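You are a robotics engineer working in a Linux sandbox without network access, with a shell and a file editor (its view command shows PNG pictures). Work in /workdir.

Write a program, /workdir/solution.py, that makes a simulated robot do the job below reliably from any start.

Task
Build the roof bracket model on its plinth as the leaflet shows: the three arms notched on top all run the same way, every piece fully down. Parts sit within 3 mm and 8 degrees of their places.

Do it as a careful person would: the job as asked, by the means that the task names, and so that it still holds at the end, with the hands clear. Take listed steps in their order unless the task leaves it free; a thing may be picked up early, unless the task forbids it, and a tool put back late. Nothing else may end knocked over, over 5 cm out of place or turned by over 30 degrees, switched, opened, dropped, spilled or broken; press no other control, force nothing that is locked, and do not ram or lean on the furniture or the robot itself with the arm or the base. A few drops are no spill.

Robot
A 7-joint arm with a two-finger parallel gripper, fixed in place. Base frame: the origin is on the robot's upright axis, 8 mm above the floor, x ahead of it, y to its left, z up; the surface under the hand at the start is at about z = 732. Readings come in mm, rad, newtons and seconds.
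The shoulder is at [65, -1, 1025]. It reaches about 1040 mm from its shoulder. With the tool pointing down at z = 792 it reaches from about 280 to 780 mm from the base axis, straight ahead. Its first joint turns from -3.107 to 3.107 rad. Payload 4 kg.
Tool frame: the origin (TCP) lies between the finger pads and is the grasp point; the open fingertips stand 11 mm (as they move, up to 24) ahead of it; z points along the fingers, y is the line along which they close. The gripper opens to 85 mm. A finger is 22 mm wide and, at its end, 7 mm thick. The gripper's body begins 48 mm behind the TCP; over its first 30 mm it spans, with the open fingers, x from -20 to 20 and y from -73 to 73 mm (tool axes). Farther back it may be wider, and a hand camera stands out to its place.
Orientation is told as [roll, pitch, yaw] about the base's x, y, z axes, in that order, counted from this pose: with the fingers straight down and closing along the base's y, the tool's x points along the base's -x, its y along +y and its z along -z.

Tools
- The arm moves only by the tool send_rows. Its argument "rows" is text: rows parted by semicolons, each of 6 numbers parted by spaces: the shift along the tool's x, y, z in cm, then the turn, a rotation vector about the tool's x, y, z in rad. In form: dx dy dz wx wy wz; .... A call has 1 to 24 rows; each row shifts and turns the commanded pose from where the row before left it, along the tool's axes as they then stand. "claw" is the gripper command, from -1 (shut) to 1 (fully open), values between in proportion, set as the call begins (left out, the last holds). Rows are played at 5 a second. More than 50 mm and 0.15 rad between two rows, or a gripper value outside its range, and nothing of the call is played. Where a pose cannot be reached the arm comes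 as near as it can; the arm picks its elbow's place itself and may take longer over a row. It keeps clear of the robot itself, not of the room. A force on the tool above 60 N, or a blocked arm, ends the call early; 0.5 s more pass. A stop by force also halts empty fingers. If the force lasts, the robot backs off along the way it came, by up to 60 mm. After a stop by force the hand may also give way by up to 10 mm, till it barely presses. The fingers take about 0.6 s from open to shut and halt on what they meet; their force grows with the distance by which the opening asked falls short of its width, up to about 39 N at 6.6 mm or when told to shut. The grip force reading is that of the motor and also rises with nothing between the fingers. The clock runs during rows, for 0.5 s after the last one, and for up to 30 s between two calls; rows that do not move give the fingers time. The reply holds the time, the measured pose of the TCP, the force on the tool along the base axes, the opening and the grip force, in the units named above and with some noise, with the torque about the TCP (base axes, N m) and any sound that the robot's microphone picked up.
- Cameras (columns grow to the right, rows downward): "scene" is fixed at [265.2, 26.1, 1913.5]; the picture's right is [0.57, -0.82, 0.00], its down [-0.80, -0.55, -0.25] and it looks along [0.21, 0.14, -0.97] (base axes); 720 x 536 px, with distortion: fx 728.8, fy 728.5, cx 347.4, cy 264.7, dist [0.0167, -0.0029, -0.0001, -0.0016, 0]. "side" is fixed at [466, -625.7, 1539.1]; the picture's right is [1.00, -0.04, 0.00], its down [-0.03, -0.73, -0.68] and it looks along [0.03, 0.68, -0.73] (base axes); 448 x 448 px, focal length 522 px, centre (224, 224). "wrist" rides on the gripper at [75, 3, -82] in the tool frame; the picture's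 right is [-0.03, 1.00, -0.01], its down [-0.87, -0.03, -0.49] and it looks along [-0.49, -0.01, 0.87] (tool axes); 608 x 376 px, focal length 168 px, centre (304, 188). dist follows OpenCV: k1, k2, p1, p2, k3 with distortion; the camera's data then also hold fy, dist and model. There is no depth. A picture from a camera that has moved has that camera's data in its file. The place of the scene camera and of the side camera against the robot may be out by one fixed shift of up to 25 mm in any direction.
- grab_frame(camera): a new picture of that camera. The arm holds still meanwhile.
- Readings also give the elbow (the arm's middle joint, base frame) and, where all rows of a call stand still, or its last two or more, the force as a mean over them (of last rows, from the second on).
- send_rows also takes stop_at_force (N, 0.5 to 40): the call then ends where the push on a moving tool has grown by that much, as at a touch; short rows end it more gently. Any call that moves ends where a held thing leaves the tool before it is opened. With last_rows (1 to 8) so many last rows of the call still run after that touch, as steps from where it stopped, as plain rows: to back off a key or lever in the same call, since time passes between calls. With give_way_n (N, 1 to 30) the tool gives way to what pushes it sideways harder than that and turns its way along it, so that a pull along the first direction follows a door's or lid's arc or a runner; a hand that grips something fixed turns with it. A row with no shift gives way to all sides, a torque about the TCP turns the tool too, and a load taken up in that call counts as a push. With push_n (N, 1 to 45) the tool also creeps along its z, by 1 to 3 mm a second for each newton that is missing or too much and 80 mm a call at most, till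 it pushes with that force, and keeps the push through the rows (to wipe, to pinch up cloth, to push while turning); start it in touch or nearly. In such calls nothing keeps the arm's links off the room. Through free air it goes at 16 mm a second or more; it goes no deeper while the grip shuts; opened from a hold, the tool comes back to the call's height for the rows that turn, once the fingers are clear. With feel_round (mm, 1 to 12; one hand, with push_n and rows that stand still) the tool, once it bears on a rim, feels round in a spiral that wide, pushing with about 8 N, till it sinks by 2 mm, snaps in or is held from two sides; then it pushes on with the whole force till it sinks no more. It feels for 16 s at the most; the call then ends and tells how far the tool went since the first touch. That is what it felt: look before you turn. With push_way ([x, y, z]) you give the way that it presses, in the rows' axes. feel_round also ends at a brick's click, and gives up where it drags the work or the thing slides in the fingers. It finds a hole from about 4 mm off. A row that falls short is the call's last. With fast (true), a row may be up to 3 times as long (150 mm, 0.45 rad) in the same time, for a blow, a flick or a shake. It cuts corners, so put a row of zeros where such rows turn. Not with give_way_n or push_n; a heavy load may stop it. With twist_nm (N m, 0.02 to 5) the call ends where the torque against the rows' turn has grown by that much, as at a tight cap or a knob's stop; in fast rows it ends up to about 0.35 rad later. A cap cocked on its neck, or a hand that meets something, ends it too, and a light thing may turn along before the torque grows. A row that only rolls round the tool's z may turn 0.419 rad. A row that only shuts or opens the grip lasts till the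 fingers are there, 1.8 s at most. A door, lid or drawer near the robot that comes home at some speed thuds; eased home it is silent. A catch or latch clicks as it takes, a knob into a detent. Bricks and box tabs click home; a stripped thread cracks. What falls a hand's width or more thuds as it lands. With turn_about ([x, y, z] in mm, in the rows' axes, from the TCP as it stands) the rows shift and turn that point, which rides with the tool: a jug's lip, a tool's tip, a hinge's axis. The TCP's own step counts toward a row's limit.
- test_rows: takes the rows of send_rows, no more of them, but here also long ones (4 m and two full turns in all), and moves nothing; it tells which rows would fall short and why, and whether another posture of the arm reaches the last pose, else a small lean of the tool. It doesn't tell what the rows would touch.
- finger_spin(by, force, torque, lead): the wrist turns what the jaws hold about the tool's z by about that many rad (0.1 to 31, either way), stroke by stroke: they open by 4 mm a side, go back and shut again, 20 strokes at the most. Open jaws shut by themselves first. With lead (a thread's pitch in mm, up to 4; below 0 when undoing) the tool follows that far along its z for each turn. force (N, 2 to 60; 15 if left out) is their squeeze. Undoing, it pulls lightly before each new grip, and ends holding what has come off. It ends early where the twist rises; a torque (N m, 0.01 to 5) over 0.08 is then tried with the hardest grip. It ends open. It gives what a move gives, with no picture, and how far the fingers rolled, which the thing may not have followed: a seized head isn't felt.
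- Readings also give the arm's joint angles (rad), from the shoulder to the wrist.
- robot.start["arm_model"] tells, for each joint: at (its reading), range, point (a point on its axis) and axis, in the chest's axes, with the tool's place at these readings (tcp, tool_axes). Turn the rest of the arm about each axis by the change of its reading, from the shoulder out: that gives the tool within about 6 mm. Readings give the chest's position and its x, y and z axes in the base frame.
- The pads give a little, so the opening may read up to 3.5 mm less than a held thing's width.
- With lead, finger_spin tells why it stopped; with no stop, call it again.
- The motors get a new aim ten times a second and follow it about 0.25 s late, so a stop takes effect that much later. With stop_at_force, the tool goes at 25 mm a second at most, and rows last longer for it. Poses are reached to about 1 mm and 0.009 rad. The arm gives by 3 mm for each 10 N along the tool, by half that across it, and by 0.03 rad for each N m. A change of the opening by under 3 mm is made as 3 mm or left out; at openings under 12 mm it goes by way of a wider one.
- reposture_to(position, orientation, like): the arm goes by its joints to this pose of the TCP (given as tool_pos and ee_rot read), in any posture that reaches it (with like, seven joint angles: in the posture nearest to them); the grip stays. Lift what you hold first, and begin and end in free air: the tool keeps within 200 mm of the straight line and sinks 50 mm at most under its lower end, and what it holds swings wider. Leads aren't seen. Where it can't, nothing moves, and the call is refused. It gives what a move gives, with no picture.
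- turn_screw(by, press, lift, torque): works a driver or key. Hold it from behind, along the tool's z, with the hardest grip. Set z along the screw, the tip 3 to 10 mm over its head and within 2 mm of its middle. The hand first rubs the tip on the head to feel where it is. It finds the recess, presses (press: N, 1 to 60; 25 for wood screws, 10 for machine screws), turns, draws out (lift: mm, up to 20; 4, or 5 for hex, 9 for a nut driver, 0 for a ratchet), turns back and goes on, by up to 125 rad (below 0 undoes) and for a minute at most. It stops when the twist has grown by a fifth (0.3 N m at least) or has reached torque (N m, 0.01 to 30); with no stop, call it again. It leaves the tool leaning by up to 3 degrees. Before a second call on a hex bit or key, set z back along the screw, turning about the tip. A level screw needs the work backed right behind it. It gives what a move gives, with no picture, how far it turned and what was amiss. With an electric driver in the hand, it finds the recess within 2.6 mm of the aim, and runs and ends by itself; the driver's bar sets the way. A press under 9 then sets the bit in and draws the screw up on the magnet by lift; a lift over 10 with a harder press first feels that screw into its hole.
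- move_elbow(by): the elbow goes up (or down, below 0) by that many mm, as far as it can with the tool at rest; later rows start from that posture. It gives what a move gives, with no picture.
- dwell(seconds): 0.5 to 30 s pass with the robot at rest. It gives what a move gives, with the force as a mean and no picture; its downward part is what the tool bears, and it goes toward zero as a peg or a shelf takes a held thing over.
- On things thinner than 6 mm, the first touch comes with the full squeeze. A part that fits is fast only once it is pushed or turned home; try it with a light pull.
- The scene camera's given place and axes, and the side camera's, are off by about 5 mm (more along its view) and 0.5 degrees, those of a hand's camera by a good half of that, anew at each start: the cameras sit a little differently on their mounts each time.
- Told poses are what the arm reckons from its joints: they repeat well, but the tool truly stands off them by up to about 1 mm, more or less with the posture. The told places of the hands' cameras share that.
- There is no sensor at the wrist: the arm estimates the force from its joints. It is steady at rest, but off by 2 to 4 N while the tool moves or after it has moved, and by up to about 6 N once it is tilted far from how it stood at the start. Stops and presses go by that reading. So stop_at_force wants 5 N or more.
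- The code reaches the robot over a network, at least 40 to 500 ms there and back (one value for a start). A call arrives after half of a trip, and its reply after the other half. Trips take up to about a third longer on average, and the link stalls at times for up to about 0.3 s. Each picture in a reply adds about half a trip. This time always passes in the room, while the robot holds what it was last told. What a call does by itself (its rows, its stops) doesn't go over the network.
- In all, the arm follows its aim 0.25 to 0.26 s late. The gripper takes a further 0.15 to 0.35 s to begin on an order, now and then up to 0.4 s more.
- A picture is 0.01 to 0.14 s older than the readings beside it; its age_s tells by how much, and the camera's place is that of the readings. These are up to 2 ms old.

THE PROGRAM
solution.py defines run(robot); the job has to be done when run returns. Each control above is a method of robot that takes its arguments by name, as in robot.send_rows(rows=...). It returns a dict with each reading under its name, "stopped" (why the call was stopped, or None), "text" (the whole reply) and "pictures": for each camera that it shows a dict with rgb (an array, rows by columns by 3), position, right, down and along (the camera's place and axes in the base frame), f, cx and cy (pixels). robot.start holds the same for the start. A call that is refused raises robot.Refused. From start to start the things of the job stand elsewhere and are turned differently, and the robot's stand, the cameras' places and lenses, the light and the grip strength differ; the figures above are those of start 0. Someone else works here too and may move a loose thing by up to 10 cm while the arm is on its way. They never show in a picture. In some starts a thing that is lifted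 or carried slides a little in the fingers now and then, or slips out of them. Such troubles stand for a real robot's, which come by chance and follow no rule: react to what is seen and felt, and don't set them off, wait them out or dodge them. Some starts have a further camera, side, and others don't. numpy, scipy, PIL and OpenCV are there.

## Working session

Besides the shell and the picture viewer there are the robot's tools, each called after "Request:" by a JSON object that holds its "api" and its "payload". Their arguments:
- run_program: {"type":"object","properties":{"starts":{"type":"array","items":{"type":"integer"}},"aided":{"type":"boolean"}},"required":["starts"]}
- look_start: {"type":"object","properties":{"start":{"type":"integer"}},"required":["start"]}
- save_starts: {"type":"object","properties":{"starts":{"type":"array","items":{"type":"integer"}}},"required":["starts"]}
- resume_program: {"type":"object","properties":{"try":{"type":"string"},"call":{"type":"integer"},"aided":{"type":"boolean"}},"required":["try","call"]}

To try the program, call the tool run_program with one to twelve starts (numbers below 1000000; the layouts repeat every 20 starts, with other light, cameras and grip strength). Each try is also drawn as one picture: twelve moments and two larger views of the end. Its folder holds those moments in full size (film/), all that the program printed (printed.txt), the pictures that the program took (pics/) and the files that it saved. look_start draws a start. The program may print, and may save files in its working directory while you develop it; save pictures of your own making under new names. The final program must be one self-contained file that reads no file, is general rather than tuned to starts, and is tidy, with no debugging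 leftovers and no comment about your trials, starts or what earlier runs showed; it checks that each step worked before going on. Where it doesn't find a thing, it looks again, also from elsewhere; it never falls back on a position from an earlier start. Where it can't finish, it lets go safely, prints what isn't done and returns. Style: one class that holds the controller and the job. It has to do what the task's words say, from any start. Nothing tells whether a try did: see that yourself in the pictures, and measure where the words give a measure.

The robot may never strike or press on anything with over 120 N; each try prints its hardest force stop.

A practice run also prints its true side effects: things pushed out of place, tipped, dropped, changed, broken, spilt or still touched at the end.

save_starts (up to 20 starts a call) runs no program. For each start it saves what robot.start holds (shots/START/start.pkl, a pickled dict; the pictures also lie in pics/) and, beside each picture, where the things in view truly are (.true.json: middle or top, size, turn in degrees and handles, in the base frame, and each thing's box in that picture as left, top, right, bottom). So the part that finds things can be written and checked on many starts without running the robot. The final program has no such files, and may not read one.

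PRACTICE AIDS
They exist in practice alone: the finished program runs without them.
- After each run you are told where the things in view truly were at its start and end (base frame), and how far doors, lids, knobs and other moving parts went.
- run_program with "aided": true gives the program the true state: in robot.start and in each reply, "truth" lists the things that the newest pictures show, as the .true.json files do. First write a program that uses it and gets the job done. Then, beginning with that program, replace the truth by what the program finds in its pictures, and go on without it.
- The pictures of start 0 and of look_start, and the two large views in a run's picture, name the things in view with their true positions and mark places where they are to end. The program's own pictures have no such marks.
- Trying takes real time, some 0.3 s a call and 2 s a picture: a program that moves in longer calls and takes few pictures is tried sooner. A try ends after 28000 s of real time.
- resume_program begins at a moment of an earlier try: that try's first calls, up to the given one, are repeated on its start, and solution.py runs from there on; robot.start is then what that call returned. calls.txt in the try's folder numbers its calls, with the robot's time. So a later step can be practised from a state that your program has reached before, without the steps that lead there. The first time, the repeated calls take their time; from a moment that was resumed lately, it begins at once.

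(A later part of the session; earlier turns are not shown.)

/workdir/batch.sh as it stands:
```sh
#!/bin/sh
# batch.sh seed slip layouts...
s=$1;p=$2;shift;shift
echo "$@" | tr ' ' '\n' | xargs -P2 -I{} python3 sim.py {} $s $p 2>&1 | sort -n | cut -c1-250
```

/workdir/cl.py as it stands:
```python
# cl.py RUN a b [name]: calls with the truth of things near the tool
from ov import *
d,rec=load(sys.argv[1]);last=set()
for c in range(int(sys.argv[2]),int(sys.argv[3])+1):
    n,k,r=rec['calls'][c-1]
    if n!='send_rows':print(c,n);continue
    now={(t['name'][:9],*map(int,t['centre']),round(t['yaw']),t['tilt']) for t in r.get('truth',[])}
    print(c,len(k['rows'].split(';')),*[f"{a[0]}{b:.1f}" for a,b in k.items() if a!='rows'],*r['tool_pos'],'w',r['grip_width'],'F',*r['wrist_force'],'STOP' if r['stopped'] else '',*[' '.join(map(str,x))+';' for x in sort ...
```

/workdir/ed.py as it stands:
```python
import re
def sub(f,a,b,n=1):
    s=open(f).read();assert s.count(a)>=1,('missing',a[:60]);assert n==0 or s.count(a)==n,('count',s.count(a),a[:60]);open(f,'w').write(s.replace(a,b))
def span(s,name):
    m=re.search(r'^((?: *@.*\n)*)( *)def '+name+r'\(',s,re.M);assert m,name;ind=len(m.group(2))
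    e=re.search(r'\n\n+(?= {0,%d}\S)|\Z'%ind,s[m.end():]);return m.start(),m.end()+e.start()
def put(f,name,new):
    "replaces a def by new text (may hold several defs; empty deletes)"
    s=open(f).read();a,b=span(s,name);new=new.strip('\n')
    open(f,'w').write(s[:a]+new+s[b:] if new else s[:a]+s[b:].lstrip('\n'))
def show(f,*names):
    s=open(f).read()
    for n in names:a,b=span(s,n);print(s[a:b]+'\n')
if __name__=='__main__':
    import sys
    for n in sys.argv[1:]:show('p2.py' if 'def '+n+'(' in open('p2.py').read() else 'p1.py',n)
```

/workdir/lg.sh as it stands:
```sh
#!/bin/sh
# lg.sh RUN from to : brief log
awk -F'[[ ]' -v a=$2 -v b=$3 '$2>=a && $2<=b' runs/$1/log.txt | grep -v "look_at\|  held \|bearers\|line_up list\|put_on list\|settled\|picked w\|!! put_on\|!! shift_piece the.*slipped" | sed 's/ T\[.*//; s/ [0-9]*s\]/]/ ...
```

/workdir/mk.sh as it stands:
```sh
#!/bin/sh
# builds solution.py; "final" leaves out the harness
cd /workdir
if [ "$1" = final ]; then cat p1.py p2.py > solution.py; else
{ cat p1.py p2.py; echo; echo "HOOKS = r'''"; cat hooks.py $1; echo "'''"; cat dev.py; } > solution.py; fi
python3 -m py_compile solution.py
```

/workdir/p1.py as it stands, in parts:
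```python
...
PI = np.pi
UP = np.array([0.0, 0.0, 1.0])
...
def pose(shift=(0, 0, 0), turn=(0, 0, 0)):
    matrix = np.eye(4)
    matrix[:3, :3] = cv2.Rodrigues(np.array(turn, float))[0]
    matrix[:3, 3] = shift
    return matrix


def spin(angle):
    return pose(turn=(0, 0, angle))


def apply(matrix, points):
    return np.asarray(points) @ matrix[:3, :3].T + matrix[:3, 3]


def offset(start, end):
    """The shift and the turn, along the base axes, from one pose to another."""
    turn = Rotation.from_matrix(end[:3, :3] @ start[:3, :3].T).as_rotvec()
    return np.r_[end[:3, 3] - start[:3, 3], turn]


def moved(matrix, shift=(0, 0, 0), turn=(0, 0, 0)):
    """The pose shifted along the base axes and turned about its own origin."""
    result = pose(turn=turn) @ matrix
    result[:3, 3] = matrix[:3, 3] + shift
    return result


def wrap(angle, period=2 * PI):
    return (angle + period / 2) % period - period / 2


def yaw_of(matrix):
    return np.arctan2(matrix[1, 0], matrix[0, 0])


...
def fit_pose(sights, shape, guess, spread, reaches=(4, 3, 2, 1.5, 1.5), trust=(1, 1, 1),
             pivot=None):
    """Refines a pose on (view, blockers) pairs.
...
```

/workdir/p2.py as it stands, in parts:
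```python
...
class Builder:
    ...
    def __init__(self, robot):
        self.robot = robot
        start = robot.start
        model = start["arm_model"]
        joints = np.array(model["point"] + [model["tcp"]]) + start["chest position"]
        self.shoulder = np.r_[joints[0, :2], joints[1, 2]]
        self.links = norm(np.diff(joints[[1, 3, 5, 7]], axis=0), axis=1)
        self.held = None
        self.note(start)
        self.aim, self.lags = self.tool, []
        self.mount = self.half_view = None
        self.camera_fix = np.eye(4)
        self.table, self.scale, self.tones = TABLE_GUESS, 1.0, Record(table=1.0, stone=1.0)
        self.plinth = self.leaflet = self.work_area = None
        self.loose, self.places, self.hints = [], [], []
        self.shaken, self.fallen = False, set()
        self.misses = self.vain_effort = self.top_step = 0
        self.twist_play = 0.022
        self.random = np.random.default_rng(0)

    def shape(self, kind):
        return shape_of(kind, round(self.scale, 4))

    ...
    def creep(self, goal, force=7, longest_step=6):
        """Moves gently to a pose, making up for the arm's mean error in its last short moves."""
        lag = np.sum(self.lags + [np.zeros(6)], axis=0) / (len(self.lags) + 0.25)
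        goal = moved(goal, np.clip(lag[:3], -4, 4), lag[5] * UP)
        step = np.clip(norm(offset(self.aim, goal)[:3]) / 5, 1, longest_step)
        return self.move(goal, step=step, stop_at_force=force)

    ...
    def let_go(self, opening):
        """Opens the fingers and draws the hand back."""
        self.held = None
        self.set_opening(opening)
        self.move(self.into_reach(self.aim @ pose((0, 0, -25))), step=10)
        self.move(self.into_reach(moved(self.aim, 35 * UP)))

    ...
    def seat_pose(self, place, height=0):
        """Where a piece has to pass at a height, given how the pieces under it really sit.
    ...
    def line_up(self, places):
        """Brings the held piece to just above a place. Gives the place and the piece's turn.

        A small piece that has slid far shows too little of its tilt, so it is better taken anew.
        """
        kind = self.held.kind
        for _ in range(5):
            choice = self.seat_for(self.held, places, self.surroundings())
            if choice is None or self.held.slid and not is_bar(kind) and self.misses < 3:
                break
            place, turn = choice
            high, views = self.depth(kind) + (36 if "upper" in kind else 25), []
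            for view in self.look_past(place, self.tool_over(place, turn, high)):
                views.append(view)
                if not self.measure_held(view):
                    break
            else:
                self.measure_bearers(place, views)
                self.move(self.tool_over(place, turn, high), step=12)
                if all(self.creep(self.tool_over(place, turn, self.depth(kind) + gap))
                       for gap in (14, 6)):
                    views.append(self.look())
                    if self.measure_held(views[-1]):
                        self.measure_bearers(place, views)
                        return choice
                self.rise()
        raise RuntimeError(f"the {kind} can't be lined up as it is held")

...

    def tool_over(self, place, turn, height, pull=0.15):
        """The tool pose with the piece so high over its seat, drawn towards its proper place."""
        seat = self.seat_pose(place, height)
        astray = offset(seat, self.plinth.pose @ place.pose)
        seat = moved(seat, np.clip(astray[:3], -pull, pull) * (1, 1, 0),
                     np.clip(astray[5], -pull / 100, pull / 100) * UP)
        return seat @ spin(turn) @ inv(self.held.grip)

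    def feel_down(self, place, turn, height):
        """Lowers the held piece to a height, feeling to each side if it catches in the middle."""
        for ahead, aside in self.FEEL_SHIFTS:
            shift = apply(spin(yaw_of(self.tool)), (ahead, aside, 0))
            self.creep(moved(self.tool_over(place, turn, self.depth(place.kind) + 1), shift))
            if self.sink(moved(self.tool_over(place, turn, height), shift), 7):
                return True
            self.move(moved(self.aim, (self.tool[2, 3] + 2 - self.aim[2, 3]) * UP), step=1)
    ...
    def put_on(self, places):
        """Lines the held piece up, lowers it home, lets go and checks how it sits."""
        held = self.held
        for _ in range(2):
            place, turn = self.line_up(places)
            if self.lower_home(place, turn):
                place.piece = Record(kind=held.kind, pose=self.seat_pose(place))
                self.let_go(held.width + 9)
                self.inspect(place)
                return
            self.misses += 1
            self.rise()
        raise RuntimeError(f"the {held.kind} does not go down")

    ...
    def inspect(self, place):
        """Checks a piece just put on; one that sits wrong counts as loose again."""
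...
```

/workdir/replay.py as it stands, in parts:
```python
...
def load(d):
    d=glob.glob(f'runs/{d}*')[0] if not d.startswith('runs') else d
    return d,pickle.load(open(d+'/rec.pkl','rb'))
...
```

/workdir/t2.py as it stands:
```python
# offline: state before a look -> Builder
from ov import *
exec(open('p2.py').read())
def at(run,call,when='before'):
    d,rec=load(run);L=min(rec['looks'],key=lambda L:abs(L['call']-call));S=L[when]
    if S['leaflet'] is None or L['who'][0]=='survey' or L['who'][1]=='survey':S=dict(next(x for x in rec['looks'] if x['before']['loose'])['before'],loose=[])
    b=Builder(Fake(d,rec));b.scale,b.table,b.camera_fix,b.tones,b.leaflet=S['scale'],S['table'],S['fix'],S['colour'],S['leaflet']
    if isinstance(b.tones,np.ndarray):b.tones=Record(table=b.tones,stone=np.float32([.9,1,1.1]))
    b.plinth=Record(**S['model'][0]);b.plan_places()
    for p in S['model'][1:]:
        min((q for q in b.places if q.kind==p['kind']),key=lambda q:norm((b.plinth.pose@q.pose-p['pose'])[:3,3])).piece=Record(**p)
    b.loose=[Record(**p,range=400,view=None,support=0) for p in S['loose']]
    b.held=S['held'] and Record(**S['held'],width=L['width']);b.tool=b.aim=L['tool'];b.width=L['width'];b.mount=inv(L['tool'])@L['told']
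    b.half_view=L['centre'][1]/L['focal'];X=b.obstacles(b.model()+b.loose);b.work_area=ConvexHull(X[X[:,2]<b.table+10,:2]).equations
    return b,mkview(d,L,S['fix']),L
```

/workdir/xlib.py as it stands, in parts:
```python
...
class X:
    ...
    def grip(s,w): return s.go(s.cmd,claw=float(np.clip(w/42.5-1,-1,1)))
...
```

```bash
cd /workdir && cat > _e.py <<'E'
from ed import *
f='p2.py'
sub(f,'''                place.piece = Record(kind=held.kind, pose=self.seat_pose(place))
                self.let_go(held.width + 9)
                self.inspect(place)
                return
''','''                tool, place.piece = self.tool, Record(kind=held.kind, pose=self.seat_pose(place))
                self.let_go(held.width + 9)
                self.inspect(place)
                miss = np.clip(offset(tool @ held.grip, place.piece.pose)[:3], -1.5, 1.5)
                self.landings.append(apply(spin(-yaw_of(tool)), miss * (1, 1, 0)))
                return
''')
put(f,'tool_over','''
    def tool_over(self, place, turn, height, pull=0.15):
        """The tool pose with the piece so high over its seat.

        Lest the joints' play add up, the piece is drawn towards its proper place, and the
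        mean by which earlier pieces landed off their aim is made up for.
        """
        seat = self.seat_pose(place, height)
        astray = offset(seat, self.plinth.pose @ place.pose)
        seat = moved(seat, np.clip(astray[:3], -pull, pull) * (1, 1, 0),
                     np.clip(astray[5], -pull / 100, pull / 100) * UP)
        tool = seat @ spin(turn) @ inv(self.held.grip)
        bias = sum(self.landings, np.zeros(3)) / (len(self.landings) + 2)
        return moved(tool, -apply(spin(yaw_of(tool)), bias))
''')
sub(f,'self.loose, self.places, self.hints = [], [], []','self.loose, self.places, self.hints, self.landings = [], [], [], []')
sub(f,'lag = np.sum(self.lags + [np.zeros(6)], axis=0) /','lag = sum(self.lags, np.zeros(6)) /')
E
python3 _e.py; sed -n '/pick column/,/set_down/p' runs/029_start51/log.txt | sed 's/ [0-9]*s\]/]/; s/stopped in row.*aske//' | cut -c1-130 | head -24; ./lg.sh 029_start52 0 999 130 300 | grep -B3 "CATCH\|SLID"| sed 's/stopped in row.*ask//' | head -30
```

```text
[58] pick column(439.3,98.2,737.0 y-1.7 t0.0) column(439.3,98.2,781.3 y-1.7 t180.0)
[69]  held [0.06 -0.23 -0.31 | -0.01 0.05 -0.14] T[model colum [0.8, -0.8, -0.2] y-0.3 t0]
[69] picked w 44.8 exp 44.42 grip [0.31 -0.23 0.04 | -0.00 0.05 -0.03] q3 -0.14
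[69] put_on list1
[69]  line_up list1
[71]   held [0.03 0.07 -0.12 | 0.00 -0.02 0.58] T[model colum [0.7, -0.5, 0.2] y-5.4 t0]
[73]   held [0.03 0.07 -0.11 | 0.00 0.00 0.48] T[model colum [-0.0, 0.0, -0.5] y-4.9 t0]
[73]   bearers [0.12 -0.32 0.60 | -0.00 0.00 0.07]
[77]   held [0.00 0.00 0.11 | -0.00 -0.01 0.05] T[model colum [0.8, -0.6, -0.2] y-4.9 t0]
[77]   bearers [0.09 0.05 -0.09 | 0.00 -0.00 0.01]
[104]  STOP  [531.3, 270.9, 822.7] [-2.0, 0.1, -1.6]
[105]  CATCH  column
[105]  home False column push -2.2
[107]  line_up list1
[109]   held [-0.00 -0.00 -0.11 | 0.00 -0.00 -0.05] T[model colum [0.8, -0.6, -0.3] y-6.0 t0]
[111]   held [0.00 0.00 -0.00 | -0.00 -0.00 0.05] T[model colum [0.7, 0.3, -0.3] y-5.9 t0]
[111]   bearers [-0.28 0.10 0.06 | 0.00 0.00 0.05]
[115]   held [0.00 0.00 0.00 | -0.00 -0.00 -0.05] T[model colum [0.5, -0.5, -0.5] y-6.0 t0]
[115]   bearers [0.14 0.05 -0.09 | 0.00 0.00 -0.01]
[133]  STOP  [530.7, 271.5, 822.8] [-0.6, -1.6, -1.4]
[142]  STOP  [530.4, 271.0, 822.2] [-1.2, -2.4, -1.1]
[143]  CATCH CATCH  column
[143]  home False column push -1.9
[145]  !! put_on the column does not go down
[103]  STOP e [548.1, 256.6, 879.8] [0.2, -0.2, 0.4]
[109]  STOP e [549.7, 257.6, 881.2] [-0.7, 0.4, 1.3]
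[113]  STOP  [548.3, 255.7, 870.8] [-0.3, 0.2, 2.4]
[113]  CATCH CATCH CATCH CATCH  cap
--
[380]  at release [-84.97 -2.34 193.73 | -0.15 -0.20 -179.52]
[384]  inspected [-0.15 2.23 0.08 | -0.00 -0.00 -0.19] nominal z 187.84
[384] pick block(215.8,525.3,747.2 y26.6 t0.0) block(215.8,525.3,777.6 y26.6 t180.0)
[395]  SLID [-31.11 -0.26 23.08 | -0.08 40.84 -0.52] T?
```

```bash
cd /workdir && ./mk.sh && awk 'length>100' p1.py p2.py; ./batch.sh 2 0.1 4 5
```

```text
4 2 built 16 calls 567 slip block 1.1@317 HIT block@331 HIT block@345 HIT block@359
5 2 built 16 calls 549 slip block 1.6@198
```

Request:
{"api": "run_program", "payload": {"starts": [47,55,56,57,58,59,60,61,62,63,64,65], "aided": true}}

```text
start 47: the program ran to its end; ended at 801 s after 507 calls; force stops 0; side effects: none; picture: runs/030_start47/film.png
truly, at the start (base frame, mm): stone plinth middle [591.0, 250.0, 763.0], turned -45.0 degrees; model column middle [303.0, 164.0, 775.0], turned -143.0 degrees; large cap block middle [803.0, -42.0, 758.0], turned -82.0 degrees; lower short arm middle [704.0, 83.0, 759.0], turned -50.0 degrees; upper short arm middle [271.0, 606.0, 759.0], turned -19.0 degrees; small bearing block middle [461.0, 211.0, 753.0], turned 158.0 degrees; small bearing block middle [433.0, 367.0, 753.0], turned 40.0 degrees; small bearing block middle [190.0, 313.0, 753.0], turned -19.0 degrees; small bearing block middle [635.0, 514.0, 753.0], turned 106.0 degrees; lower long arm middle [631.0, -33.0, 759.0], turned -179.0 degrees; upper long arm middle [542.0, 93.0, 759.0], turned -6.0 degrees; small bearing block middle [566.0, -221.0, 753.0], turned -37.0 degrees; small bearing block middle [518.0, 386.0, 753.0], turned 99.0 degrees; small bearing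 block middle [750.0, -229.0, 753.0], turned -142.0 degrees; small bearing block middle [747.0, 119.0, 753.0], turned 30.0 degrees; lower roof beam middle [308.0, 310.0, 756.0], turned 111.0 degrees
truly, at the end (base frame, mm): stone plinth middle [591.0, 250.0, 763.0], turned -45.0 degrees; model column middle [591.0, 249.0, 809.0], turned -135.0 degrees; large cap block middle [591.0, 249.0, 850.0], turned -45.0 degrees; lower short arm middle [591.0, 250.0, 873.0], turned 45.0 degrees; upper short arm middle [591.0, 249.0, 873.0], turned -45.0 degrees; small bearing block middle [627.0, 285.0, 896.0], turned 44.0 degrees; small bearing block middle [626.0, 213.0, 896.0], turned -45.0 degrees; small bearing block middle [650.0, 188.0, 939.0], turned -46.0 degrees; small bearing block middle [530.0, 190.0, 939.0], turned 45.0 degrees; lower long arm middle [591.0, 249.0, 916.0], turned -135.0 degrees; upper long arm middle [591.0, 249.0, 916.0], turned -45.0 degrees; small bearing block middle [531.0, 309.0, 939.0], turned -45.0 degrees; small bearing block middle [555.0, 214.0, 896.0], turned 45.0 degrees; small bearing block middle [650.0, 309.0, 939.0], turned -135.0 degrees; small bearing block middle [555.0, 285.0, 896.0], turned -45.0 degrees; lower roof beam middle [590.0, 249.0, 956.0], turned 45.0 degrees
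The model is built.

start 55: the program ran to its end; ended at 1137 s after 745 calls; force stops 0; side effects: none; picture: runs/030_start55/film.png
truly, at the start (base frame, mm): stone plinth middle [493.0, 431.0, 764.0], turned 54.0 degrees; model column middle [494.0, 566.0, 775.0], turned 122.0 degrees; large cap block middle [593.0, 47.0, 759.0], turned -140.0 degrees; lower short arm middle [181.0, 473.0, 760.0], turned -33.0 degrees; upper short arm middle [629.0, 270.0, 760.0], turned 43.0 degrees; small bearing block middle [407.0, 352.0, 753.0], turned 134.0 degrees; small bearing block middle [284.0, 482.0, 753.0], turned -98.0 degrees; small bearing block middle [200.0, 550.0, 753.0], turned 111.0 degrees; small bearing block middle [419.0, 514.0, 753.0], turned -9.0 degrees; lower long arm middle [237.0, 670.0, 760.0], turned 45.0 degrees; upper long arm middle [858.0, 118.0, 760.0], turned 171.0 degrees; small bearing block middle [560.0, 162.0, 753.0], turned 71.0 degrees; small bearing block middle [669.0, 397.0, 753.0], turned -55.0 degrees; small bearing block middle [521.0, 229.0, 753.0], turned 166.0 degrees; small bearing block middle [792.0, 294.0, 753.0], turned -179.0 degrees; lower roof beam middle [792.0, -6.0, 757.0], turned 135.0 degrees
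truly, at the end (base frame, mm): stone plinth middle [464.0, 386.0, 764.0], turned 53.0 degrees; model column middle [464.0, 386.0, 808.0], turned 54.0 degrees; large cap block middle [464.0, 385.0, 847.0], turned -37.0 degrees; lower short arm middle [464.0, 386.0, 869.0], turned -127.0 degrees; upper short arm middle [464.0, 385.0, 869.0], turned -37.0 degrees; small bearing block middle [503.0, 356.0, 891.0], turned -37.0 degrees; small bearing block middle [425.0, 414.0, 891.0], turned 143.0 degrees; small bearing block middle [529.0, 337.0, 932.0], turned -37.0 degrees; small bearing block middle [493.0, 425.0, 891.0], turned 53.0 degrees; lower long arm middle [464.0, 385.0, 911.0], turned 53.0 degrees; upper long arm middle [463.0, 385.0, 911.0], turned 143.0 degrees; small bearing block middle [512.0, 450.0, 932.0], turned 54.0 degrees; small bearing block middle [415.0, 320.0, 932.0], turned 54.0 degrees; small bearing block middle [435.0, 347.0, 891.0], turned -126.0 degrees; small bearing block middle [398.0, 433.0, 932.0], turned 143.0 degrees; lower roof beam middle [464.0, 385.0, 949.0], turned 53.0 degrees
Setback: the plinth is not where it was.
Setback: the cap slipped out of the fingers.
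Setback: the upper short slipped out of the fingers.
Setback: there is no clear way for the hand.
Setback: the upper long slipped out of the fingers.
The model is built.

start 56: the program ran to its end; ended at 959 s after 544 calls; force stops 0; side effects: none; picture: runs/030_start56/film.png
truly, at the start (base frame, mm): stone plinth middle [504.0, 264.0, 753.0], turned -145.0 degrees; model column middle [339.0, 474.0, 765.0], turned -133.0 degrees; large cap block middle [682.0, 263.0, 748.0], turned -49.0 degrees; lower short arm middle [151.0, 727.0, 749.0], turned -143.0 degrees; upper short arm middle [595.0, -129.0, 749.0], turned 136.0 degrees; small bearing block middle [545.0, 603.0, 742.0], turned 105.0 degrees; small bearing block middle [216.0, 399.0, 742.0], turned 11.0 degrees; small bearing block middle [202.0, 489.0, 742.0], turned 101.0 degrees; small bearing block middle [427.0, 636.0, 742.0], turned 59.0 degrees; lower long arm middle [765.0, 51.0, 749.0], turned -107.0 degrees; upper long arm middle [470.0, 470.0, 749.0], turned 59.0 degrees; small bearing block middle [371.0, 312.0, 742.0], turned 131.0 degrees; small bearing block middle [472.0, 120.0, 742.0], turned -88.0 degrees; small bearing block middle [755.0, 209.0, 742.0], turned -16.0 degrees; small bearing block middle [554.0, 23.0, 742.0], turned 14.0 degrees; lower roof beam middle [819.0, 269.0, 745.0], turned 137.0 degrees
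truly, at the end (base frame, mm): stone plinth middle [504.0, 264.0, 753.0], turned -145.0 degrees; model column middle [504.0, 264.0, 800.0], turned -145.0 degrees; large cap block middle [504.0, 264.0, 841.0], turned -55.0 degrees; lower short arm middle [503.0, 264.0, 864.0], turned -145.0 degrees; upper short arm middle [503.0, 264.0, 864.0], turned 125.0 degrees; small bearing block middle [434.0, 214.0, 931.0], turned 35.0 degrees; small bearing block middle [575.0, 313.0, 931.0], turned 35.0 degrees; small bearing block middle [554.0, 194.0, 931.0], turned -55.0 degrees; small bearing block middle [455.0, 334.0, 931.0], turned 125.0 degrees; lower long arm middle [505.0, 264.0, 908.0], turned 35.0 degrees; upper long arm middle [504.0, 264.0, 908.0], turned -55.0 degrees; small bearing block middle [546.0, 293.0, 887.0], turned 35.0 degrees; small bearing block middle [462.0, 234.0, 887.0], turned 35.0 degrees; small bearing block middle [474.0, 307.0, 887.0], turned 125.0 degrees; small bearing block middle [533.0, 222.0, 887.0], turned -55.0 degrees; lower roof beam middle [504.0, 264.0, 949.0], turned -145.0 degrees
The model is built.

start 57: the program ran to its end; ended at 770 s after 503 calls; force stops 0; side effects: none; picture: runs/030_start57/film.png
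truly, at the start (base frame, mm): stone plinth middle [452.0, 415.0, 759.0], turned 151.0 degrees; model column middle [430.0, 595.0, 770.0], turned 70.0 degrees; large cap block middle [219.0, 400.0, 755.0], turned 160.0 degrees; lower short arm middle [328.0, 514.0, 756.0], turned -104.0 degrees; upper short arm middle [615.0, 320.0, 756.0], turned -134.0 degrees; small bearing block middle [74.0, 694.0, 750.0], turned 42.0 degrees; small bearing block middle [142.0, 687.0, 750.0], turned 39.0 degrees; small bearing block middle [149.0, 493.0, 750.0], turned 117.0 degrees; small bearing block middle [145.0, 593.0, 750.0], turned -34.0 degrees; lower long arm middle [277.0, 562.0, 756.0], turned 43.0 degrees; upper long arm middle [656.0, 424.0, 756.0], turned 164.0 degrees; small bearing block middle [530.0, 161.0, 750.0], turned 175.0 degrees; small bearing block middle [583.0, 218.0, 750.0], turned 35.0 degrees; small bearing block middle [851.0, 225.0, 750.0], turned -9.0 degrees; small bearing block middle [764.0, 127.0, 750.0], turned -81.0 degrees; lower roof beam middle [719.0, 227.0, 753.0], turned 41.0 degrees
truly, at the end (base frame, mm): stone plinth middle [452.0, 415.0, 759.0], turned 151.0 degrees; model column middle [452.0, 415.0, 800.0], turned 61.0 degrees; large cap block middle [452.0, 415.0, 835.0], turned 151.0 degrees; lower short arm middle [452.0, 416.0, 855.0], turned -119.0 degrees; upper short arm middle [452.0, 416.0, 855.0], turned 151.0 degrees; small bearing block middle [387.0, 452.0, 913.0], turned -29.0 degrees; small bearing block middle [488.0, 481.0, 913.0], turned 61.0 degrees; small bearing block middle [491.0, 394.0, 875.0], turned -29.0 degrees; small bearing block middle [413.0, 437.0, 875.0], turned 151.0 degrees; lower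 long arm middle [452.0, 416.0, 893.0], turned 61.0 degrees; upper long arm middle [453.0, 415.0, 893.0], turned 151.0 degrees; small bearing block middle [430.0, 377.0, 875.0], turned -119.0 degrees; small bearing block middle [474.0, 455.0, 875.0], turned 61.0 degrees; small bearing block middle [517.0, 379.0, 913.0], turned -29.0 degrees; small bearing block middle [416.0, 350.0, 914.0], turned -119.0 degrees; lower roof beam middle [452.0, 415.0, 928.0], turned 61.0 degrees
The model is built.

start 58: the program ran to its end; ended at 868 s after 584 calls; force stops 0; side effects: none; picture: runs/030_start58/film.png
truly, at the start (base frame, mm): stone plinth middle [487.0, 320.0, 768.0], turned 137.0 degrees; model column middle [268.0, 480.0, 779.0], turned 12.0 degrees; large cap block middle [441.0, 208.0, 763.0], turned -130.0 degrees; lower short arm middle [751.0, 303.0, 764.0], turned -131.0 degrees; upper short arm middle [774.0, 193.0, 764.0], turned 49.0 degrees; small bearing block middle [353.0, 663.0, 758.0], turned -24.0 degrees; small bearing block middle [369.0, 273.0, 758.0], turned 35.0 degrees; small bearing block middle [153.0, 513.0, 758.0], turned 59.0 degrees; small bearing block middle [526.0, 494.0, 758.0], turned 85.0 degrees; lower long arm middle [726.0, 89.0, 764.0], turned 20.0 degrees; upper long arm middle [333.0, 388.0, 764.0], turned -173.0 degrees; small bearing block middle [591.0, 60.0, 758.0], turned 55.0 degrees; small bearing block middle [591.0, 270.0, 758.0], turned 28.0 degrees; small bearing block middle [796.0, 44.0, 758.0], turned -7.0 degrees; small bearing block middle [899.0, 126.0, 758.0], turned 95.0 degrees; lower roof beam middle [210.0, 675.0, 761.0], turned 107.0 degrees
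truly, at the end (base frame, mm): stone plinth middle [487.0, 320.0, 768.0], turned 137.0 degrees; model column middle [487.0, 319.0, 809.0], turned -43.0 degrees; large cap block middle [487.0, 320.0, 846.0], turned -43.0 degrees; lower short arm middle [487.0, 320.0, 867.0], turned -133.0 degrees; upper short arm middle [487.0, 320.0, 867.0], turned -43.0 degrees; small bearing block middle [540.0, 377.0, 927.0], turned 48.0 degrees; small bearing block middle [521.0, 290.0, 888.0], turned -42.0 degrees; small bearing block middle [436.0, 264.0, 927.0], turned 48.0 degrees; small bearing block middle [457.0, 287.0, 888.0], turned -132.0 degrees; lower long arm middle [488.0, 321.0, 906.0], turned 48.0 degrees; upper long arm middle [487.0, 321.0, 906.0], turned -42.0 degrees; small bearing block middle [454.0, 352.0, 887.0], turned -43.0 degrees; small bearing block middle [518.0, 354.0, 887.0], turned 48.0 degrees; small bearing block middle [544.0, 269.0, 927.0], turned -43.0 degrees; small bearing block middle [431.0, 372.0, 927.0], turned -43.0 degrees; lower roof beam middle [488.0, 320.0, 942.0], turned 48.0 degrees
Setback: the block can't be lined up as it is held.
The model is built.

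start 59: the program ran to its end; ended at 846 s after 583 calls; force stops 0; side effects: none; picture: runs/030_start59/film.png
truly, at the start (base frame, mm): stone plinth middle [466.0, 287.0, 762.0], turned 21.0 degrees; model column middle [128.0, 431.0, 774.0], turned 29.0 degrees; large cap block middle [660.0, 161.0, 756.0], turned 69.0 degrees; lower short arm middle [502.0, 489.0, 758.0], turned -28.0 degrees; upper short arm middle [508.0, 80.0, 758.0], turned 119.0 degrees; small bearing block middle [318.0, 680.0, 751.0], turned -24.0 degrees; small bearing block middle [78.0, 569.0, 751.0], turned -166.0 degrees; small bearing block middle [171.0, 347.0, 751.0], turned 171.0 degrees; small bearing block middle [448.0, 713.0, 751.0], turned 3.0 degrees; lower long arm middle [385.0, 583.0, 758.0], turned -145.0 degrees; upper long arm middle [152.0, 698.0, 758.0], turned -161.0 degrees; small bearing block middle [502.0, -26.0, 751.0], turned -114.0 degrees; small bearing block middle [332.0, 115.0, 751.0], turned 8.0 degrees; small bearing block middle [432.0, -11.0, 751.0], turned -105.0 degrees; small bearing block middle [613.0, 243.0, 751.0], turned -158.0 degrees; lower roof beam middle [246.0, 501.0, 754.0], turned -28.0 degrees
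truly, at the end (base frame, mm): stone plinth middle [466.0, 287.0, 762.0], turned 21.0 degrees; model column middle [466.0, 287.0, 807.0], turned -67.0 degrees; large cap block middle [466.0, 287.0, 847.0], turned 111.0 degrees; lower short arm middle [467.0, 287.0, 869.0], turned 21.0 degrees; upper short arm middle [467.0, 287.0, 869.0], turned -69.0 degrees; small bearing block middle [389.0, 257.0, 934.0], turned -159.0 degrees; small bearing block middle [496.0, 209.0, 934.0], turned -69.0 degrees; small bearing block middle [485.0, 240.0, 892.0], turned -69.0 degrees; small bearing block middle [437.0, 364.0, 934.0], turned 111.0 degrees; lower long arm middle [467.0, 287.0, 912.0], turned -159.0 degrees; upper long arm middle [466.0, 287.0, 912.0], turned 111.0 degrees; small bearing block middle [544.0, 317.0, 934.0], turned -159.0 degrees; small bearing block middle [421.0, 269.0, 892.0], turned 21.0 degrees; small bearing block middle [449.0, 333.0, 892.0], turned -69.0 degrees; small bearing block middle [513.0, 305.0, 892.0], turned -159.0 degrees; lower roof beam middle [467.0, 287.0, 951.0], turned -159.0 degrees
The model is built.

start 60: the program ran to its end; ended at 952 s after 643 calls; force stops 0; side effects: none; picture: runs/030_start60/film.png
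truly, at the start (base frame, mm): stone plinth middle [481.0, 167.0, 752.0], turned -66.0 degrees; model column middle [288.0, 152.0, 763.0], turned -90.0 degrees; large cap block middle [696.0, -135.0, 748.0], turned -39.0 degrees; lower short arm middle [378.0, 288.0, 749.0], turned -83.0 degrees; upper short arm middle [523.0, -52.0, 749.0], turned 49.0 degrees; small bearing block middle [185.0, 462.0, 743.0], turned 165.0 degrees; small bearing block middle [285.0, 470.0, 743.0], turned -44.0 degrees; small bearing block middle [415.0, 394.0, 743.0], turned 163.0 degrees; small bearing block middle [482.0, 454.0, 743.0], turned -100.0 degrees; lower long arm middle [253.0, 339.0, 749.0], turned -127.0 degrees; upper long arm middle [774.0, 67.0, 749.0], turned -140.0 degrees; small bearing block middle [881.0, 134.0, 743.0], turned 130.0 degrees; small bearing block middle [546.0, 65.0, 743.0], turned -18.0 degrees; small bearing block middle [674.0, 59.0, 743.0], turned -89.0 degrees; small bearing block middle [763.0, -68.0, 743.0], turned -86.0 degrees; lower roof beam middle [507.0, 674.0, 746.0], turned 113.0 degrees
truly, at the end (base frame, mm): stone plinth middle [480.0, 167.0, 752.0], turned -66.0 degrees; model column middle [481.0, 166.0, 794.0], turned -156.0 degrees; large cap block middle [481.0, 167.0, 830.0], turned 24.0 degrees; lower short arm middle [481.0, 167.0, 851.0], turned -156.0 degrees; upper short arm middle [481.0, 167.0, 851.0], turned -66.0 degrees; small bearing block middle [451.0, 236.0, 910.0], turned -66.0 degrees; small bearing block middle [550.0, 198.0, 910.0], turned -156.0 degrees; small bearing block middle [500.0, 125.0, 871.0], turned 115.0 degrees; small bearing block middle [463.0, 208.0, 871.0], turned -66.0 degrees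; lower long arm middle [481.0, 167.0, 890.0], turned -155.0 degrees; upper long arm middle [482.0, 167.0, 890.0], turned 115.0 degrees; small bearing block middle [513.0, 98.0, 910.0], turned -66.0 degrees; small bearing block middle [522.0, 186.0, 871.0], turned 25.0 degrees; small bearing block middle [440.0, 148.0, 871.0], turned -155.0 degrees; small bearing block middle [412.0, 136.0, 910.0], turned 25.0 degrees; lower roof beam middle [482.0, 167.0, 925.0], turned 24.0 degrees
Setback: the column does not go down.
The model is built.

start 61: the program ran to its end; ended at 881 s after 637 calls; force stops 0; side effects: none; picture: runs/030_start61/film.png
truly, at the start (base frame, mm): stone plinth middle [579.0, -137.0, 768.0], turned 104.0 degrees; model column middle [448.0, -195.0, 780.0], turned 158.0 degrees; large cap block middle [326.0, 244.0, 763.0], turned 68.0 degrees; lower short arm middle [489.0, 249.0, 765.0], turned -49.0 degrees; upper short arm middle [625.0, 83.0, 765.0], turned -125.0 degrees; small bearing block middle [443.0, -65.0, 758.0], turned -140.0 degrees; small bearing block middle [333.0, -280.0, 758.0], turned -118.0 degrees; small bearing block middle [470.0, 136.0, 758.0], turned 39.0 degrees; small bearing block middle [610.0, 208.0, 758.0], turned -12.0 degrees; lower long arm middle [387.0, -558.0, 765.0], turned 112.0 degrees; upper long arm middle [602.0, -258.0, 765.0], turned -180.0 degrees; small bearing block middle [599.0, -344.0, 758.0], turned 52.0 degrees; small bearing block middle [469.0, -347.0, 758.0], turned 155.0 degrees; small bearing block middle [573.0, -530.0, 758.0], turned -8.0 degrees; small bearing block middle [637.0, -386.0, 758.0], turned -5.0 degrees; lower roof beam middle [494.0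, 400.0, 761.0], turned -165.0 degrees
truly, at the end (base frame, mm): stone plinth middle [579.0, -137.0, 768.0], turned 104.0 degrees; model column middle [579.0, -137.0, 813.0], turned -166.0 degrees; large cap block middle [578.0, -136.0, 852.0], turned 14.0 degrees; lower short arm middle [579.0, -136.0, 874.0], turned 14.0 degrees; upper short arm middle [579.0, -136.0, 874.0], turned 105.0 degrees; small bearing block middle [626.0, -125.0, 896.0], turned -166.0 degrees; small bearing block middle [657.0, -117.0, 938.0], turned 14.0 degrees; small bearing block middle [500.0, -157.0, 938.0], turned 14.0 degrees; small bearing block middle [599.0, -216.0, 938.0], turned -76.0 degrees; lower long arm middle [579.0, -137.0, 916.0], turned -166.0 degrees; upper long arm middle [578.0, -137.0, 916.0], turned -75.0 degrees; small bearing block middle [591.0, -184.0, 896.0], turned -75.0 degrees; small bearing block middle [532.0, -148.0, 896.0], turned -166.0 degrees; small bearing block middle [558.0, -58.0, 938.0], turned -76.0 degrees; small bearing block middle [566.0, -89.0, 896.0], turned -75.0 degrees; lower roof beam middle [579.0, -137.0, 954.0], turned -166.0 degrees
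Setback: the block can't be lined up as it is held.
Setback: the lower short is not where it was.
Setback: the upper long does not go down.
The model is built.

start 62: the program ran to its end; ended at 959 s after 525 calls; force stops 0; side effects: none; picture: runs/030_start62/film.png
truly, at the start (base frame, mm): stone plinth middle [474.0, 36.0, 757.0], turned 118.0 degrees; model column middle [373.0, 340.0, 769.0], turned -98.0 degrees; large cap block middle [706.0, 97.0, 752.0], turned -49.0 degrees; lower short arm middle [620.0, 273.0, 753.0], turned -165.0 degrees; upper short arm middle [530.0, -448.0, 753.0], turned 95.0 degrees; small bearing block middle [286.0, 353.0, 747.0], turned -104.0 degrees; small bearing block middle [328.0, 255.0, 747.0], turned -177.0 degrees; small bearing block middle [514.0, 459.0, 747.0], turned 32.0 degrees; small bearing block middle [637.0, 426.0, 747.0], turned 167.0 degrees; lower long arm middle [453.0, 530.0, 753.0], turned -169.0 degrees; upper long arm middle [491.0, 299.0, 753.0], turned 15.0 degrees; small bearing block middle [706.0, -385.0, 747.0], turned 146.0 degrees; small bearing block middle [485.0, -120.0, 747.0], turned -115.0 degrees; small bearing block middle [701.0, -23.0, 747.0], turned 150.0 degrees; small bearing block middle [754.0, -432.0, 747.0], turned 153.0 degrees; lower roof beam middle [598.0, -362.0, 750.0], turned -96.0 degrees
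truly, at the end (base frame, mm): stone plinth middle [474.0, 36.0, 757.0], turned 118.0 degrees; model column middle [474.0, 36.0, 802.0], turned -154.0 degrees; large cap block middle [474.0, 36.0, 842.0], turned -63.0 degrees; lower short arm middle [473.0, 36.0, 865.0], turned -153.0 degrees; upper short arm middle [473.0, 36.0, 865.0], turned 117.0 degrees; small bearing block middle [450.0, 81.0, 887.0], turned 117.0 degrees; small bearing block middle [496.0, -8.0, 887.0], turned 117.0 degrees; small bearing block middle [399.0, -2.0, 930.0], turned 28.0 degrees; small bearing block middle [547.0, 74.0, 930.0], turned -152.0 degrees; lower long arm middle [473.0, 36.0, 907.0], turned -153.0 degrees; upper long arm middle [473.0, 36.0, 907.0], turned -63.0 degrees; small bearing block middle [512.0, -38.0, 930.0], turned 118.0 degrees; small bearing block middle [518.0, 59.0, 887.0], turned 27.0 degrees; small bearing block middle [429.0, 13.0, 887.0], turned -153.0 degrees; small bearing block middle [435.0, 110.0, 930.0], turned 118.0 degrees; lower roof beam middle [473.0, 36.0, 946.0], turned 28.0 degrees
The model is built.

start 63: the program ran to its end; ended at 900 s after 590 calls; force stops 0; side effects: none; picture: runs/030_start63/film.png
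truly, at the start (base frame, mm): stone plinth middle [541.0, 26.0, 772.0], turned -165.0 degrees; model column middle [526.0, 170.0, 784.0], turned 37.0 degrees; large cap block middle [691.0, 15.0, 766.0], turned -131.0 degrees; lower short arm middle [681.0, 197.0, 768.0], turned -85.0 degrees; upper short arm middle [661.0, -133.0, 768.0], turned 168.0 degrees; small bearing block middle [344.0, 329.0, 761.0], turned -125.0 degrees; small bearing block middle [325.0, 463.0, 761.0], turned 1.0 degrees; small bearing block middle [586.0, 198.0, 761.0], turned 36.0 degrees; small bearing block middle [421.0, 231.0, 761.0], turned -39.0 degrees; lower long arm middle [545.0, 376.0, 768.0], turned -97.0 degrees; upper long arm middle [637.0, -414.0, 768.0], turned -59.0 degrees; small bearing block middle [581.0, -167.0, 761.0], turned -114.0 degrees; small bearing block middle [662.0, -238.0, 761.0], turned -98.0 degrees; small bearing block middle [540.0, -238.0, 761.0], turned 153.0 degrees; small bearing block middle [400.0, -239.0, 761.0], turned -11.0 degrees; lower roof beam middle [367.0, 0.0, 764.0], turned 101.0 degrees
truly, at the end (base frame, mm): stone plinth middle [541.0, 26.0, 772.0], turned -165.0 degrees; model column middle [541.0, 25.0, 819.0], turned 14.0 degrees; large cap block middle [542.0, 25.0, 860.0], turned -75.0 degrees; lower short arm middle [541.0, 25.0, 883.0], turned -165.0 degrees; upper short arm middle [541.0, 26.0, 883.0], turned 105.0 degrees; small bearing block middle [563.0, -58.0, 950.0], turned 105.0 degrees; small bearing block middle [519.0, 109.0, 950.0], turned 104.0 degrees; small bearing block middle [492.0, 12.0, 906.0], turned 15.0 degrees; small bearing block middle [554.0, -24.0, 906.0], turned -75.0 degrees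; lower long arm middle [541.0, 26.0, 927.0], turned -165.0 degrees; upper long arm middle [541.0, 26.0, 927.0], turned -75.0 degrees; small bearing block middle [591.0, 38.0, 906.0], turned -165.0 degrees; small bearing block middle [624.0, 47.0, 950.0], turned 15.0 degrees; small bearing block middle [528.0, 75.0, 906.0], turned 104.0 degrees; small bearing block middle [458.0, 3.0, 950.0], turned 15.0 degrees; lower roof beam middle [541.0, 25.0, 967.0], turned 15.0 degrees
Setback: the block slipped out of the fingers.
The model is built.

start 64: the program ran to its end; ended at 783 s after 505 calls; force stops 0; side effects: none; picture: runs/030_start64/film.png
truly, at the start (base frame, mm): stone plinth middle [419.0, 259.0, 758.0], turned -61.0 degrees; model column middle [200.0, 459.0, 769.0], turned 125.0 degrees; large cap block middle [191.0, 625.0, 754.0], turned 98.0 degrees; lower short arm middle [263.0, 301.0, 755.0], turned 37.0 degrees; upper short arm middle [311.0, 139.0, 755.0], turned 94.0 degrees; small bearing block middle [89.0, 413.0, 749.0], turned 126.0 degrees; small bearing block middle [356.0, 540.0, 749.0], turned -61.0 degrees; small bearing block middle [150.0, 325.0, 749.0], turned -86.0 degrees; small bearing block middle [460.0, 2.0, 749.0], turned 127.0 degrees; lower long arm middle [504.0, 102.0, 755.0], turned 151.0 degrees; upper long arm middle [630.0, -300.0, 755.0], turned -59.0 degrees; small bearing block middle [628.0, 173.0, 749.0], turned 121.0 degrees; small bearing block middle [652.0, 34.0, 749.0], turned 116.0 degrees; small bearing block middle [566.0, 194.0, 749.0], turned 174.0 degrees; small bearing block middle [704.0, -42.0, 749.0], turned -66.0 degrees; lower roof beam middle [317.0, 456.0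, 752.0], turned -56.0 degrees
truly, at the end (base frame, mm): stone plinth middle [419.0, 259.0, 758.0], turned -61.0 degrees; model column middle [420.0, 259.0, 800.0], turned 119.0 degrees; large cap block middle [420.0, 259.0, 836.0], turned 29.0 degrees; lower short arm middle [421.0, 259.0, 856.0], turned 29.0 degrees; upper short arm middle [421.0, 259.0, 856.0], turned 119.0 degrees; small bearing block middle [383.0, 325.0, 916.0], turned 119.0 degrees; small bearing block middle [486.0, 296.0, 916.0], turned -151.0 degrees; small bearing block middle [442.0, 219.0, 877.0], turned -61.0 degrees; small bearing block middle [398.0, 299.0, 877.0], turned -61.0 degrees; lower long arm middle [420.0, 259.0, 895.0], turned -151.0 degrees; upper long arm middle [420.0, 259.0, 895.0], turned 119.0 degrees; small bearing block middle [381.0, 238.0, 877.0], turned -151.0 degrees; small bearing block middle [354.0, 223.0, 916.0], turned -151.0 degrees; small bearing block middle [460.0, 281.0, 877.0], turned -151.0 degrees; small bearing block middle [457.0, 193.0, 916.0], turned -61.0 degrees; lower roof beam middle [420.0, 259.0, 931.0], turned -151.0 degrees
The model is built.

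start 65: the program ran to its end; ended at 785 s after 576 calls; force stops 0; side effects: none; picture: runs/030_start65/film.png
truly, at the start (base frame, mm): stone plinth middle [325.0, 445.0, 763.0], turned -40.0 degrees; model column middle [171.0, 544.0, 774.0], turned 149.0 degrees; large cap block middle [232.0, 617.0, 758.0], turned -90.0 degrees; lower short arm middle [107.0, 577.0, 759.0], turned 86.0 degrees; upper short arm middle [364.0, 332.0, 759.0], turned 49.0 degrees; small bearing block middle [683.0, 387.0, 753.0], turned -41.0 degrees; small bearing block middle [115.0, 367.0, 753.0], turned 81.0 degrees; small bearing block middle [534.0, 297.0, 753.0], turned 50.0 degrees; small bearing block middle [20.0, 645.0, 753.0], turned -135.0 degrees; lower long arm middle [421.0, 531.0, 759.0], turned -54.0 degrees; upper long arm middle [-80.0, 532.0, 759.0], turned -58.0 degrees; small bearing block middle [124.0, 797.0, 753.0], turned -36.0 degrees; small bearing block middle [326.0, 191.0, 753.0], turned 19.0 degrees; small bearing block middle [646.0, 181.0, 753.0], turned 17.0 degrees; small bearing block middle [424.0, 309.0, 753.0], turned -141.0 degrees; lower roof beam middle [216.0, 692.0, 756.0], turned -24.0 degrees
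truly, at the end (base frame, mm): stone plinth middle [325.0, 445.0, 763.0], turned -40.0 degrees; model column middle [325.0, 445.0, 806.0], turned 141.0 degrees; large cap block middle [325.0, 445.0, 844.0], turned -130.0 degrees; lower short arm middle [326.0, 446.0, 866.0], turned 50.0 degrees; upper short arm middle [326.0, 445.0, 866.0], turned 140.0 degrees; small bearing block middle [376.0, 506.0, 928.0], turned 51.0 degrees; small bearing block middle [295.0, 409.0, 887.0], turned 50.0 degrees; small bearing block middle [362.0, 414.0, 887.0], turned 140.0 degrees; small bearing block middle [274.0, 384.0, 928.0], turned -129.0 degrees; lower long arm middle [325.0, 445.0, 907.0], turned -130.0 degrees; upper long arm middle [325.0, 445.0, 907.0], turned -40.0 degrees; small bearing block middle [264.0, 496.0, 928.0], turned -39.0 degrees; small bearing block middle [289.0, 475.0, 887.0], turned 140.0 degrees; small bearing block middle [386.0, 394.0, 928.0], turned 140.0 degrees; small bearing block middle [356.0, 483.0, 887.0], turned -130.0 degrees; lower roof beam middle [325.0, 445.0, 944.0], turned -129.0 degrees
Setback: the lower beam slipped out of the fingers.
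The model is built.
```

```bash
cd /workdir && cp p1.py p1_030.py; cp p2.py p2_030.py; python3 score.py 030 | cut -c1-150; ./lg.sh 030_start55 0 999 130 400 | grep -B4 -A3 "plinth is not\|no clear way" | sed 's/stopped in row.*ask//' | head -28; ./lg.sh 030_start61 0 999 130 400 | grep -B3 "SLID\|is not where\|EARS\|CATCH" | sed 's/stopped in row.*ask//' | head -30
```

```text
030_start47 t801 c507 n16 OK  xy 2.0(block) z 1.8 yaw 1.0(block) tilt 0 top 0.2/0.2 | shift_piece 1  
030_start55 t1137 c745 n16 OK  xy 1.4(block) z 1.2 yaw 0.7(block) tilt 0 top 0.9/0.2 | SLID2 not picked1 shift_piece 5 search4 fallen1 slips3 ['plinth
030_start56 t959 c544 n16 OK  xy 1.1(lower short) z 1.0 yaw 0.1(column) tilt 0 top 1.1/0.1 | shift_piece 2  
030_start57 t770 c503 n16 OK  xy 1.4(block) z 1.3 yaw 0.0(upper short) tilt 0 top 1.1/0.1 |  
030_start58 t868 c584 n16 OK  xy 1.4(column) z 1.7 yaw 0.5(upper short) tilt 0 top 1.0/0.1 | SLID5 shift_piece 3  ["block can't be lined up as it is h
030_start59 t846 c583 n16 OK  xy 1.7(block) z 0.6 yaw 2.3(column) tilt 0 top 0.7/0.1 | SLID1 CATCH1 not picked2 shift_piece 3  
030_start60 t952 c643 n16 OK  xy 1.6(block) z 0.7 yaw 0.8(block) tilt 0 top 1.8/0.1 | SLID1 CATCH10 shift_piece 2  ['column does not go down']
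030_start61 t881 c637 n16 OK  xy 1.4(cap) z 1.6 yaw 0.8(block) tilt 0 top 0.9/0.2 | SLID1 shift_piece 2  ["block can't be lined up as it is held", 'lo
030_start62 t959 c525 n16 OK  xy 1.4(block) z 1.7 yaw 1.6(column) tilt 0 top 0.1/0.3 | square_block1 not picked2  
030_start63 t900 c590 n16 OK  xy 1.4(cap) z 1.3 yaw 0.7(column) tilt 0 top 0.8/0.1 | SLID3 CATCH1 not picked1 shift_piece 1 search1 slips1 
030_start64 t783 c505 n16 OK  xy 1.6(block) z -1.1 yaw 0.0(block) tilt 0 top 0.6/0.2 |  
030_start65 t784 c576 n16 OK  xy 2.0(block) z 1.3 yaw 0.7(column) tilt 0 top 1.0/0.1 | SLID4 not picked1 shift_piece 2 slips1 
[71]  set_down
[74]   STOP  [690.4, 206.8, 771.8] [1.1, 1.9, 0.1]
[74]   at release [-69.43 -291.20 -0.76 | -0.12 0.21 81.13]
[79] pick column(494.6,566.6,742.3 y34.1 t0.0) column(494.6,566.6,786.8 y34.1 t180.0)
[94]   !! line_up the plinth is not where it was
[94] check_model
[100]  twist 0.0 0.0
[100] set_down
--
[410]  home True lower long push -1.5
[410]  at release [1.10 -0.12 151.36 | -0.18 -0.05 0.10]
[414]  inspected [-0.50 -0.62 0.03 | 0.00 0.00 0.25] nominal z 150.51
[414] pick upper long(858.6,118.2,742.4 y171.3 t0.0) upper long(824.4,123.4,784.0 y171.3 t155.9)
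[425]   !! line_up there is no clear way for the hand
[425] check_model
[431]  twist -0.04 -0.01
[431] set_down
[163]  at release [0.32 -0.21 109.78 | -0.16 -0.16 -90.03]
[167]  inspected [-0.20 -0.83 0.23 | -0.00 -0.00 0.02] nominal z 108.39
[167] pick block(443.3,-65.1,747.8 y39.8 t0.0) block(443.3,-65.1,777.6 y39.8 t180.0)
[180]   SLID [0.36 -0.12 -4.70 | -0.03 1.91 0.44]
--
[291]  at release [0.69 -49.79 142.32 | -0.07 -0.08 -89.94]
[295]  inspected [-1.99 1.05 0.16 | -0.00 0.00 -0.78] nominal z 136.75
[295] pick block(637.1,-385.7,747.7 y-5.3 t0.0) block(637.1,-385.7,777.5 y-5.3 t180.0)
[310]   !! line_up the lower short is not where it was
```

```bash
cd /workdir && python3 cl.py 030_start55 79 94 plinth | grep -B1 plinth | cut -c1-120;  sed -n '/pick upper long/,/check_model/p' runs/030_start61/log.txt | sed 's/ [0-9]*s\]/]/; s/stopped in row.*aske//' | grep -v bearers | cut -c1-130 | head -20; sed -n '/pick column/,/set_down/p' runs/030_start60/log.txt | grep "held\|SLID" | cut -c1-120 | head -5; cat > t41.py <<'E'
from t2 import *
for run,calls in (('029_start51',(69,71,73,77)),('028_start48',(54,56,58,62)),('030_start60',None),('030_start59',None),('029_start52',None),('030_start62',None),('030_start64',None)):
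    d,rec=load(run);calls=[L['call'] for L in rec['looks'] if L['before']['held'] and L['before']['held']['kind']=='column' and L['who'][-1] in('pick','look_past','line_up')][:4];out=[]
    for c in calls:
        b,view,L=at(run,c);h=b.held;sh=b.shape('column');v=Record(**vars(view)|dict(camera=inv(view.tool)@view.camera,tool=pose()))
        T=[t for t in L['truth'] if 'colum' in t['name']][0]
        F=[fit_pose([(v,[])],sh,h.grip@spin(a),(1.5,.5,1.5,.003,.015,.3),(3,2,1.5,1.5),(1,.1,1)) for a in (-.2,0,.2)];f=max(F,key=lambda f:f.score)
        e=lambda G:np.degrees(wrap(yaw_of(view.tool@G)-np.radians(T['yaw']),PI/2))
        out.append(f"{e(h.grip):.1f}>{e(f.pose):.1f}")
    print(run,*out)
E
python3 t41.py
```

```text
[38]  pick upper long(602.0,-257.1,747.7 y0.4 t0.0) upper long(628.3,-256.9,787.5 y0.4 t180.0)
[49]   held [-0.01 -0.05 0.16 | 0.00 -0.08 -0.10] T[upper long  [0.1, -0.4, 0.5] y0.6 t0]
[49]  picked w 20.4 exp 20.26 grip [-0.14 -0.05 0.18 | 0.00 0.10 -0.10] q3 -0.36
[49]  set_down
[52]   STOP  [355.7, -166.7, 787.5] [-1.4, -0.1, 0.0]
[52]   at release [-219.26 -0.96 -0.08 | 0.19 0.01 98.65] T[upper long  [-0.1, -0.0, 0.5] y-0.3 t0]
[55]   look_at [ 365.2 -190.7  765.6]
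[59] pick column(447.4,-195.0,748.0 y68.9 t0.0) column(447.4,-195.0,792.4 y-21.1 t180.0)
[70]  held [0.00 -0.53 -0.15 | -0.09 0.02 0.30] T[model colum [-0.4, 0.5, 0.7] y-0.4 t0]
[70] picked w 44.8 exp 44.57 grip [0.03 -0.11 -0.66 | -0.20 -0.07 0.21] q3 0.05
[70] put_on list1
[70]  line_up list1
[72]   held [-0.01 -0.03 0.10 | 0.04 -0.01 -0.00] T[model colum [-0.3, -0.2, 0.5] y-0.0 t0]
[74]   held [-0.01 -0.03 0.10 | -0.00 -0.01 0.00] T[model colum [0.3, 0.2, 0.4] y-0.1 t0]
[78]   held [-0.01 -0.06 -0.07 | -0.02 0.00 -0.00] T[model colum [0.2, 0.0, 0.5] y-0.6 t0]
[82]  STOP  [578.2, -137.4, 825.8] [0.2, 0.9, 0.9]
[82]  home True column push 0.9
[82]  at release [-0.13 -0.14 33.66 | 0.05 0.10 90.23] T[model colum [-0.7, -0.5, 0.3] y-0.6 t0]
[86]  inspected [0.24 -0.07 0.17 | -0.00 -0.00 -0.39] nominal z 32.42 T[model colum [-0.4, -0.3, -0.8] y-1.2 t0]
[86] pick cap(326.8,244.5,747.8 y67.5 t0.0) cap(328.8,249.2,776.2 y67.5 t180.0)
[49 83s]  held [-0.43 -0.08 0.66 | -0.00 0.09 -0.21] T[model colum [0.4, -0.2, 0.7] y1.4 t0]
[51 85s]   held [-0.06 0.03 -0.18 | 0.00 -0.06 0.10] T[model colum [0.6, 0.2, 0.4] y1.6 t0]
[53 87s]   held [-0.05 0.03 -0.18 | 0.00 -0.06 -0.10] T[model colum [0.3, 0.1, -0.2] y1.4 t0]
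[57 92s]   held [0.05 -0.03 -0.03 | -0.00 -0.04 -0.01] T[model colum [0.4, 0.6, -0.4] y4.9 t0]
[89 141s]   held [-0.05 -0.01 -0.03 | -0.00 -0.04 0.01] T[model colum [-0.1, -0.3, -0.3] y8.0 t1]
029_start51 -0.2>-1.9 -6.0>-1.2 -5.4>-0.1 -5.0>-2.5
028_start48 -0.3>-0.1 6.1>1.0 5.6>0.6 5.5>1.0
030_start60 1.7>-2.1 1.5>-5.9 1.5>-0.9 4.9>-0.7
030_start59 0.4>-4.2 0.8>-2.5 -3.2>-0.7 -2.5>1.9
029_start52 -4.9>3.0 -3.6>5.1 -3.5>6.3 -3.9>4.2
030_start62 1.7>1.2 1.9>0.6 1.8>0.8 1.7>0.5
030_start64 -0.4>-1.8 -1.1>-0.5 -0.8>-1.2 -0.4>-4.1
```

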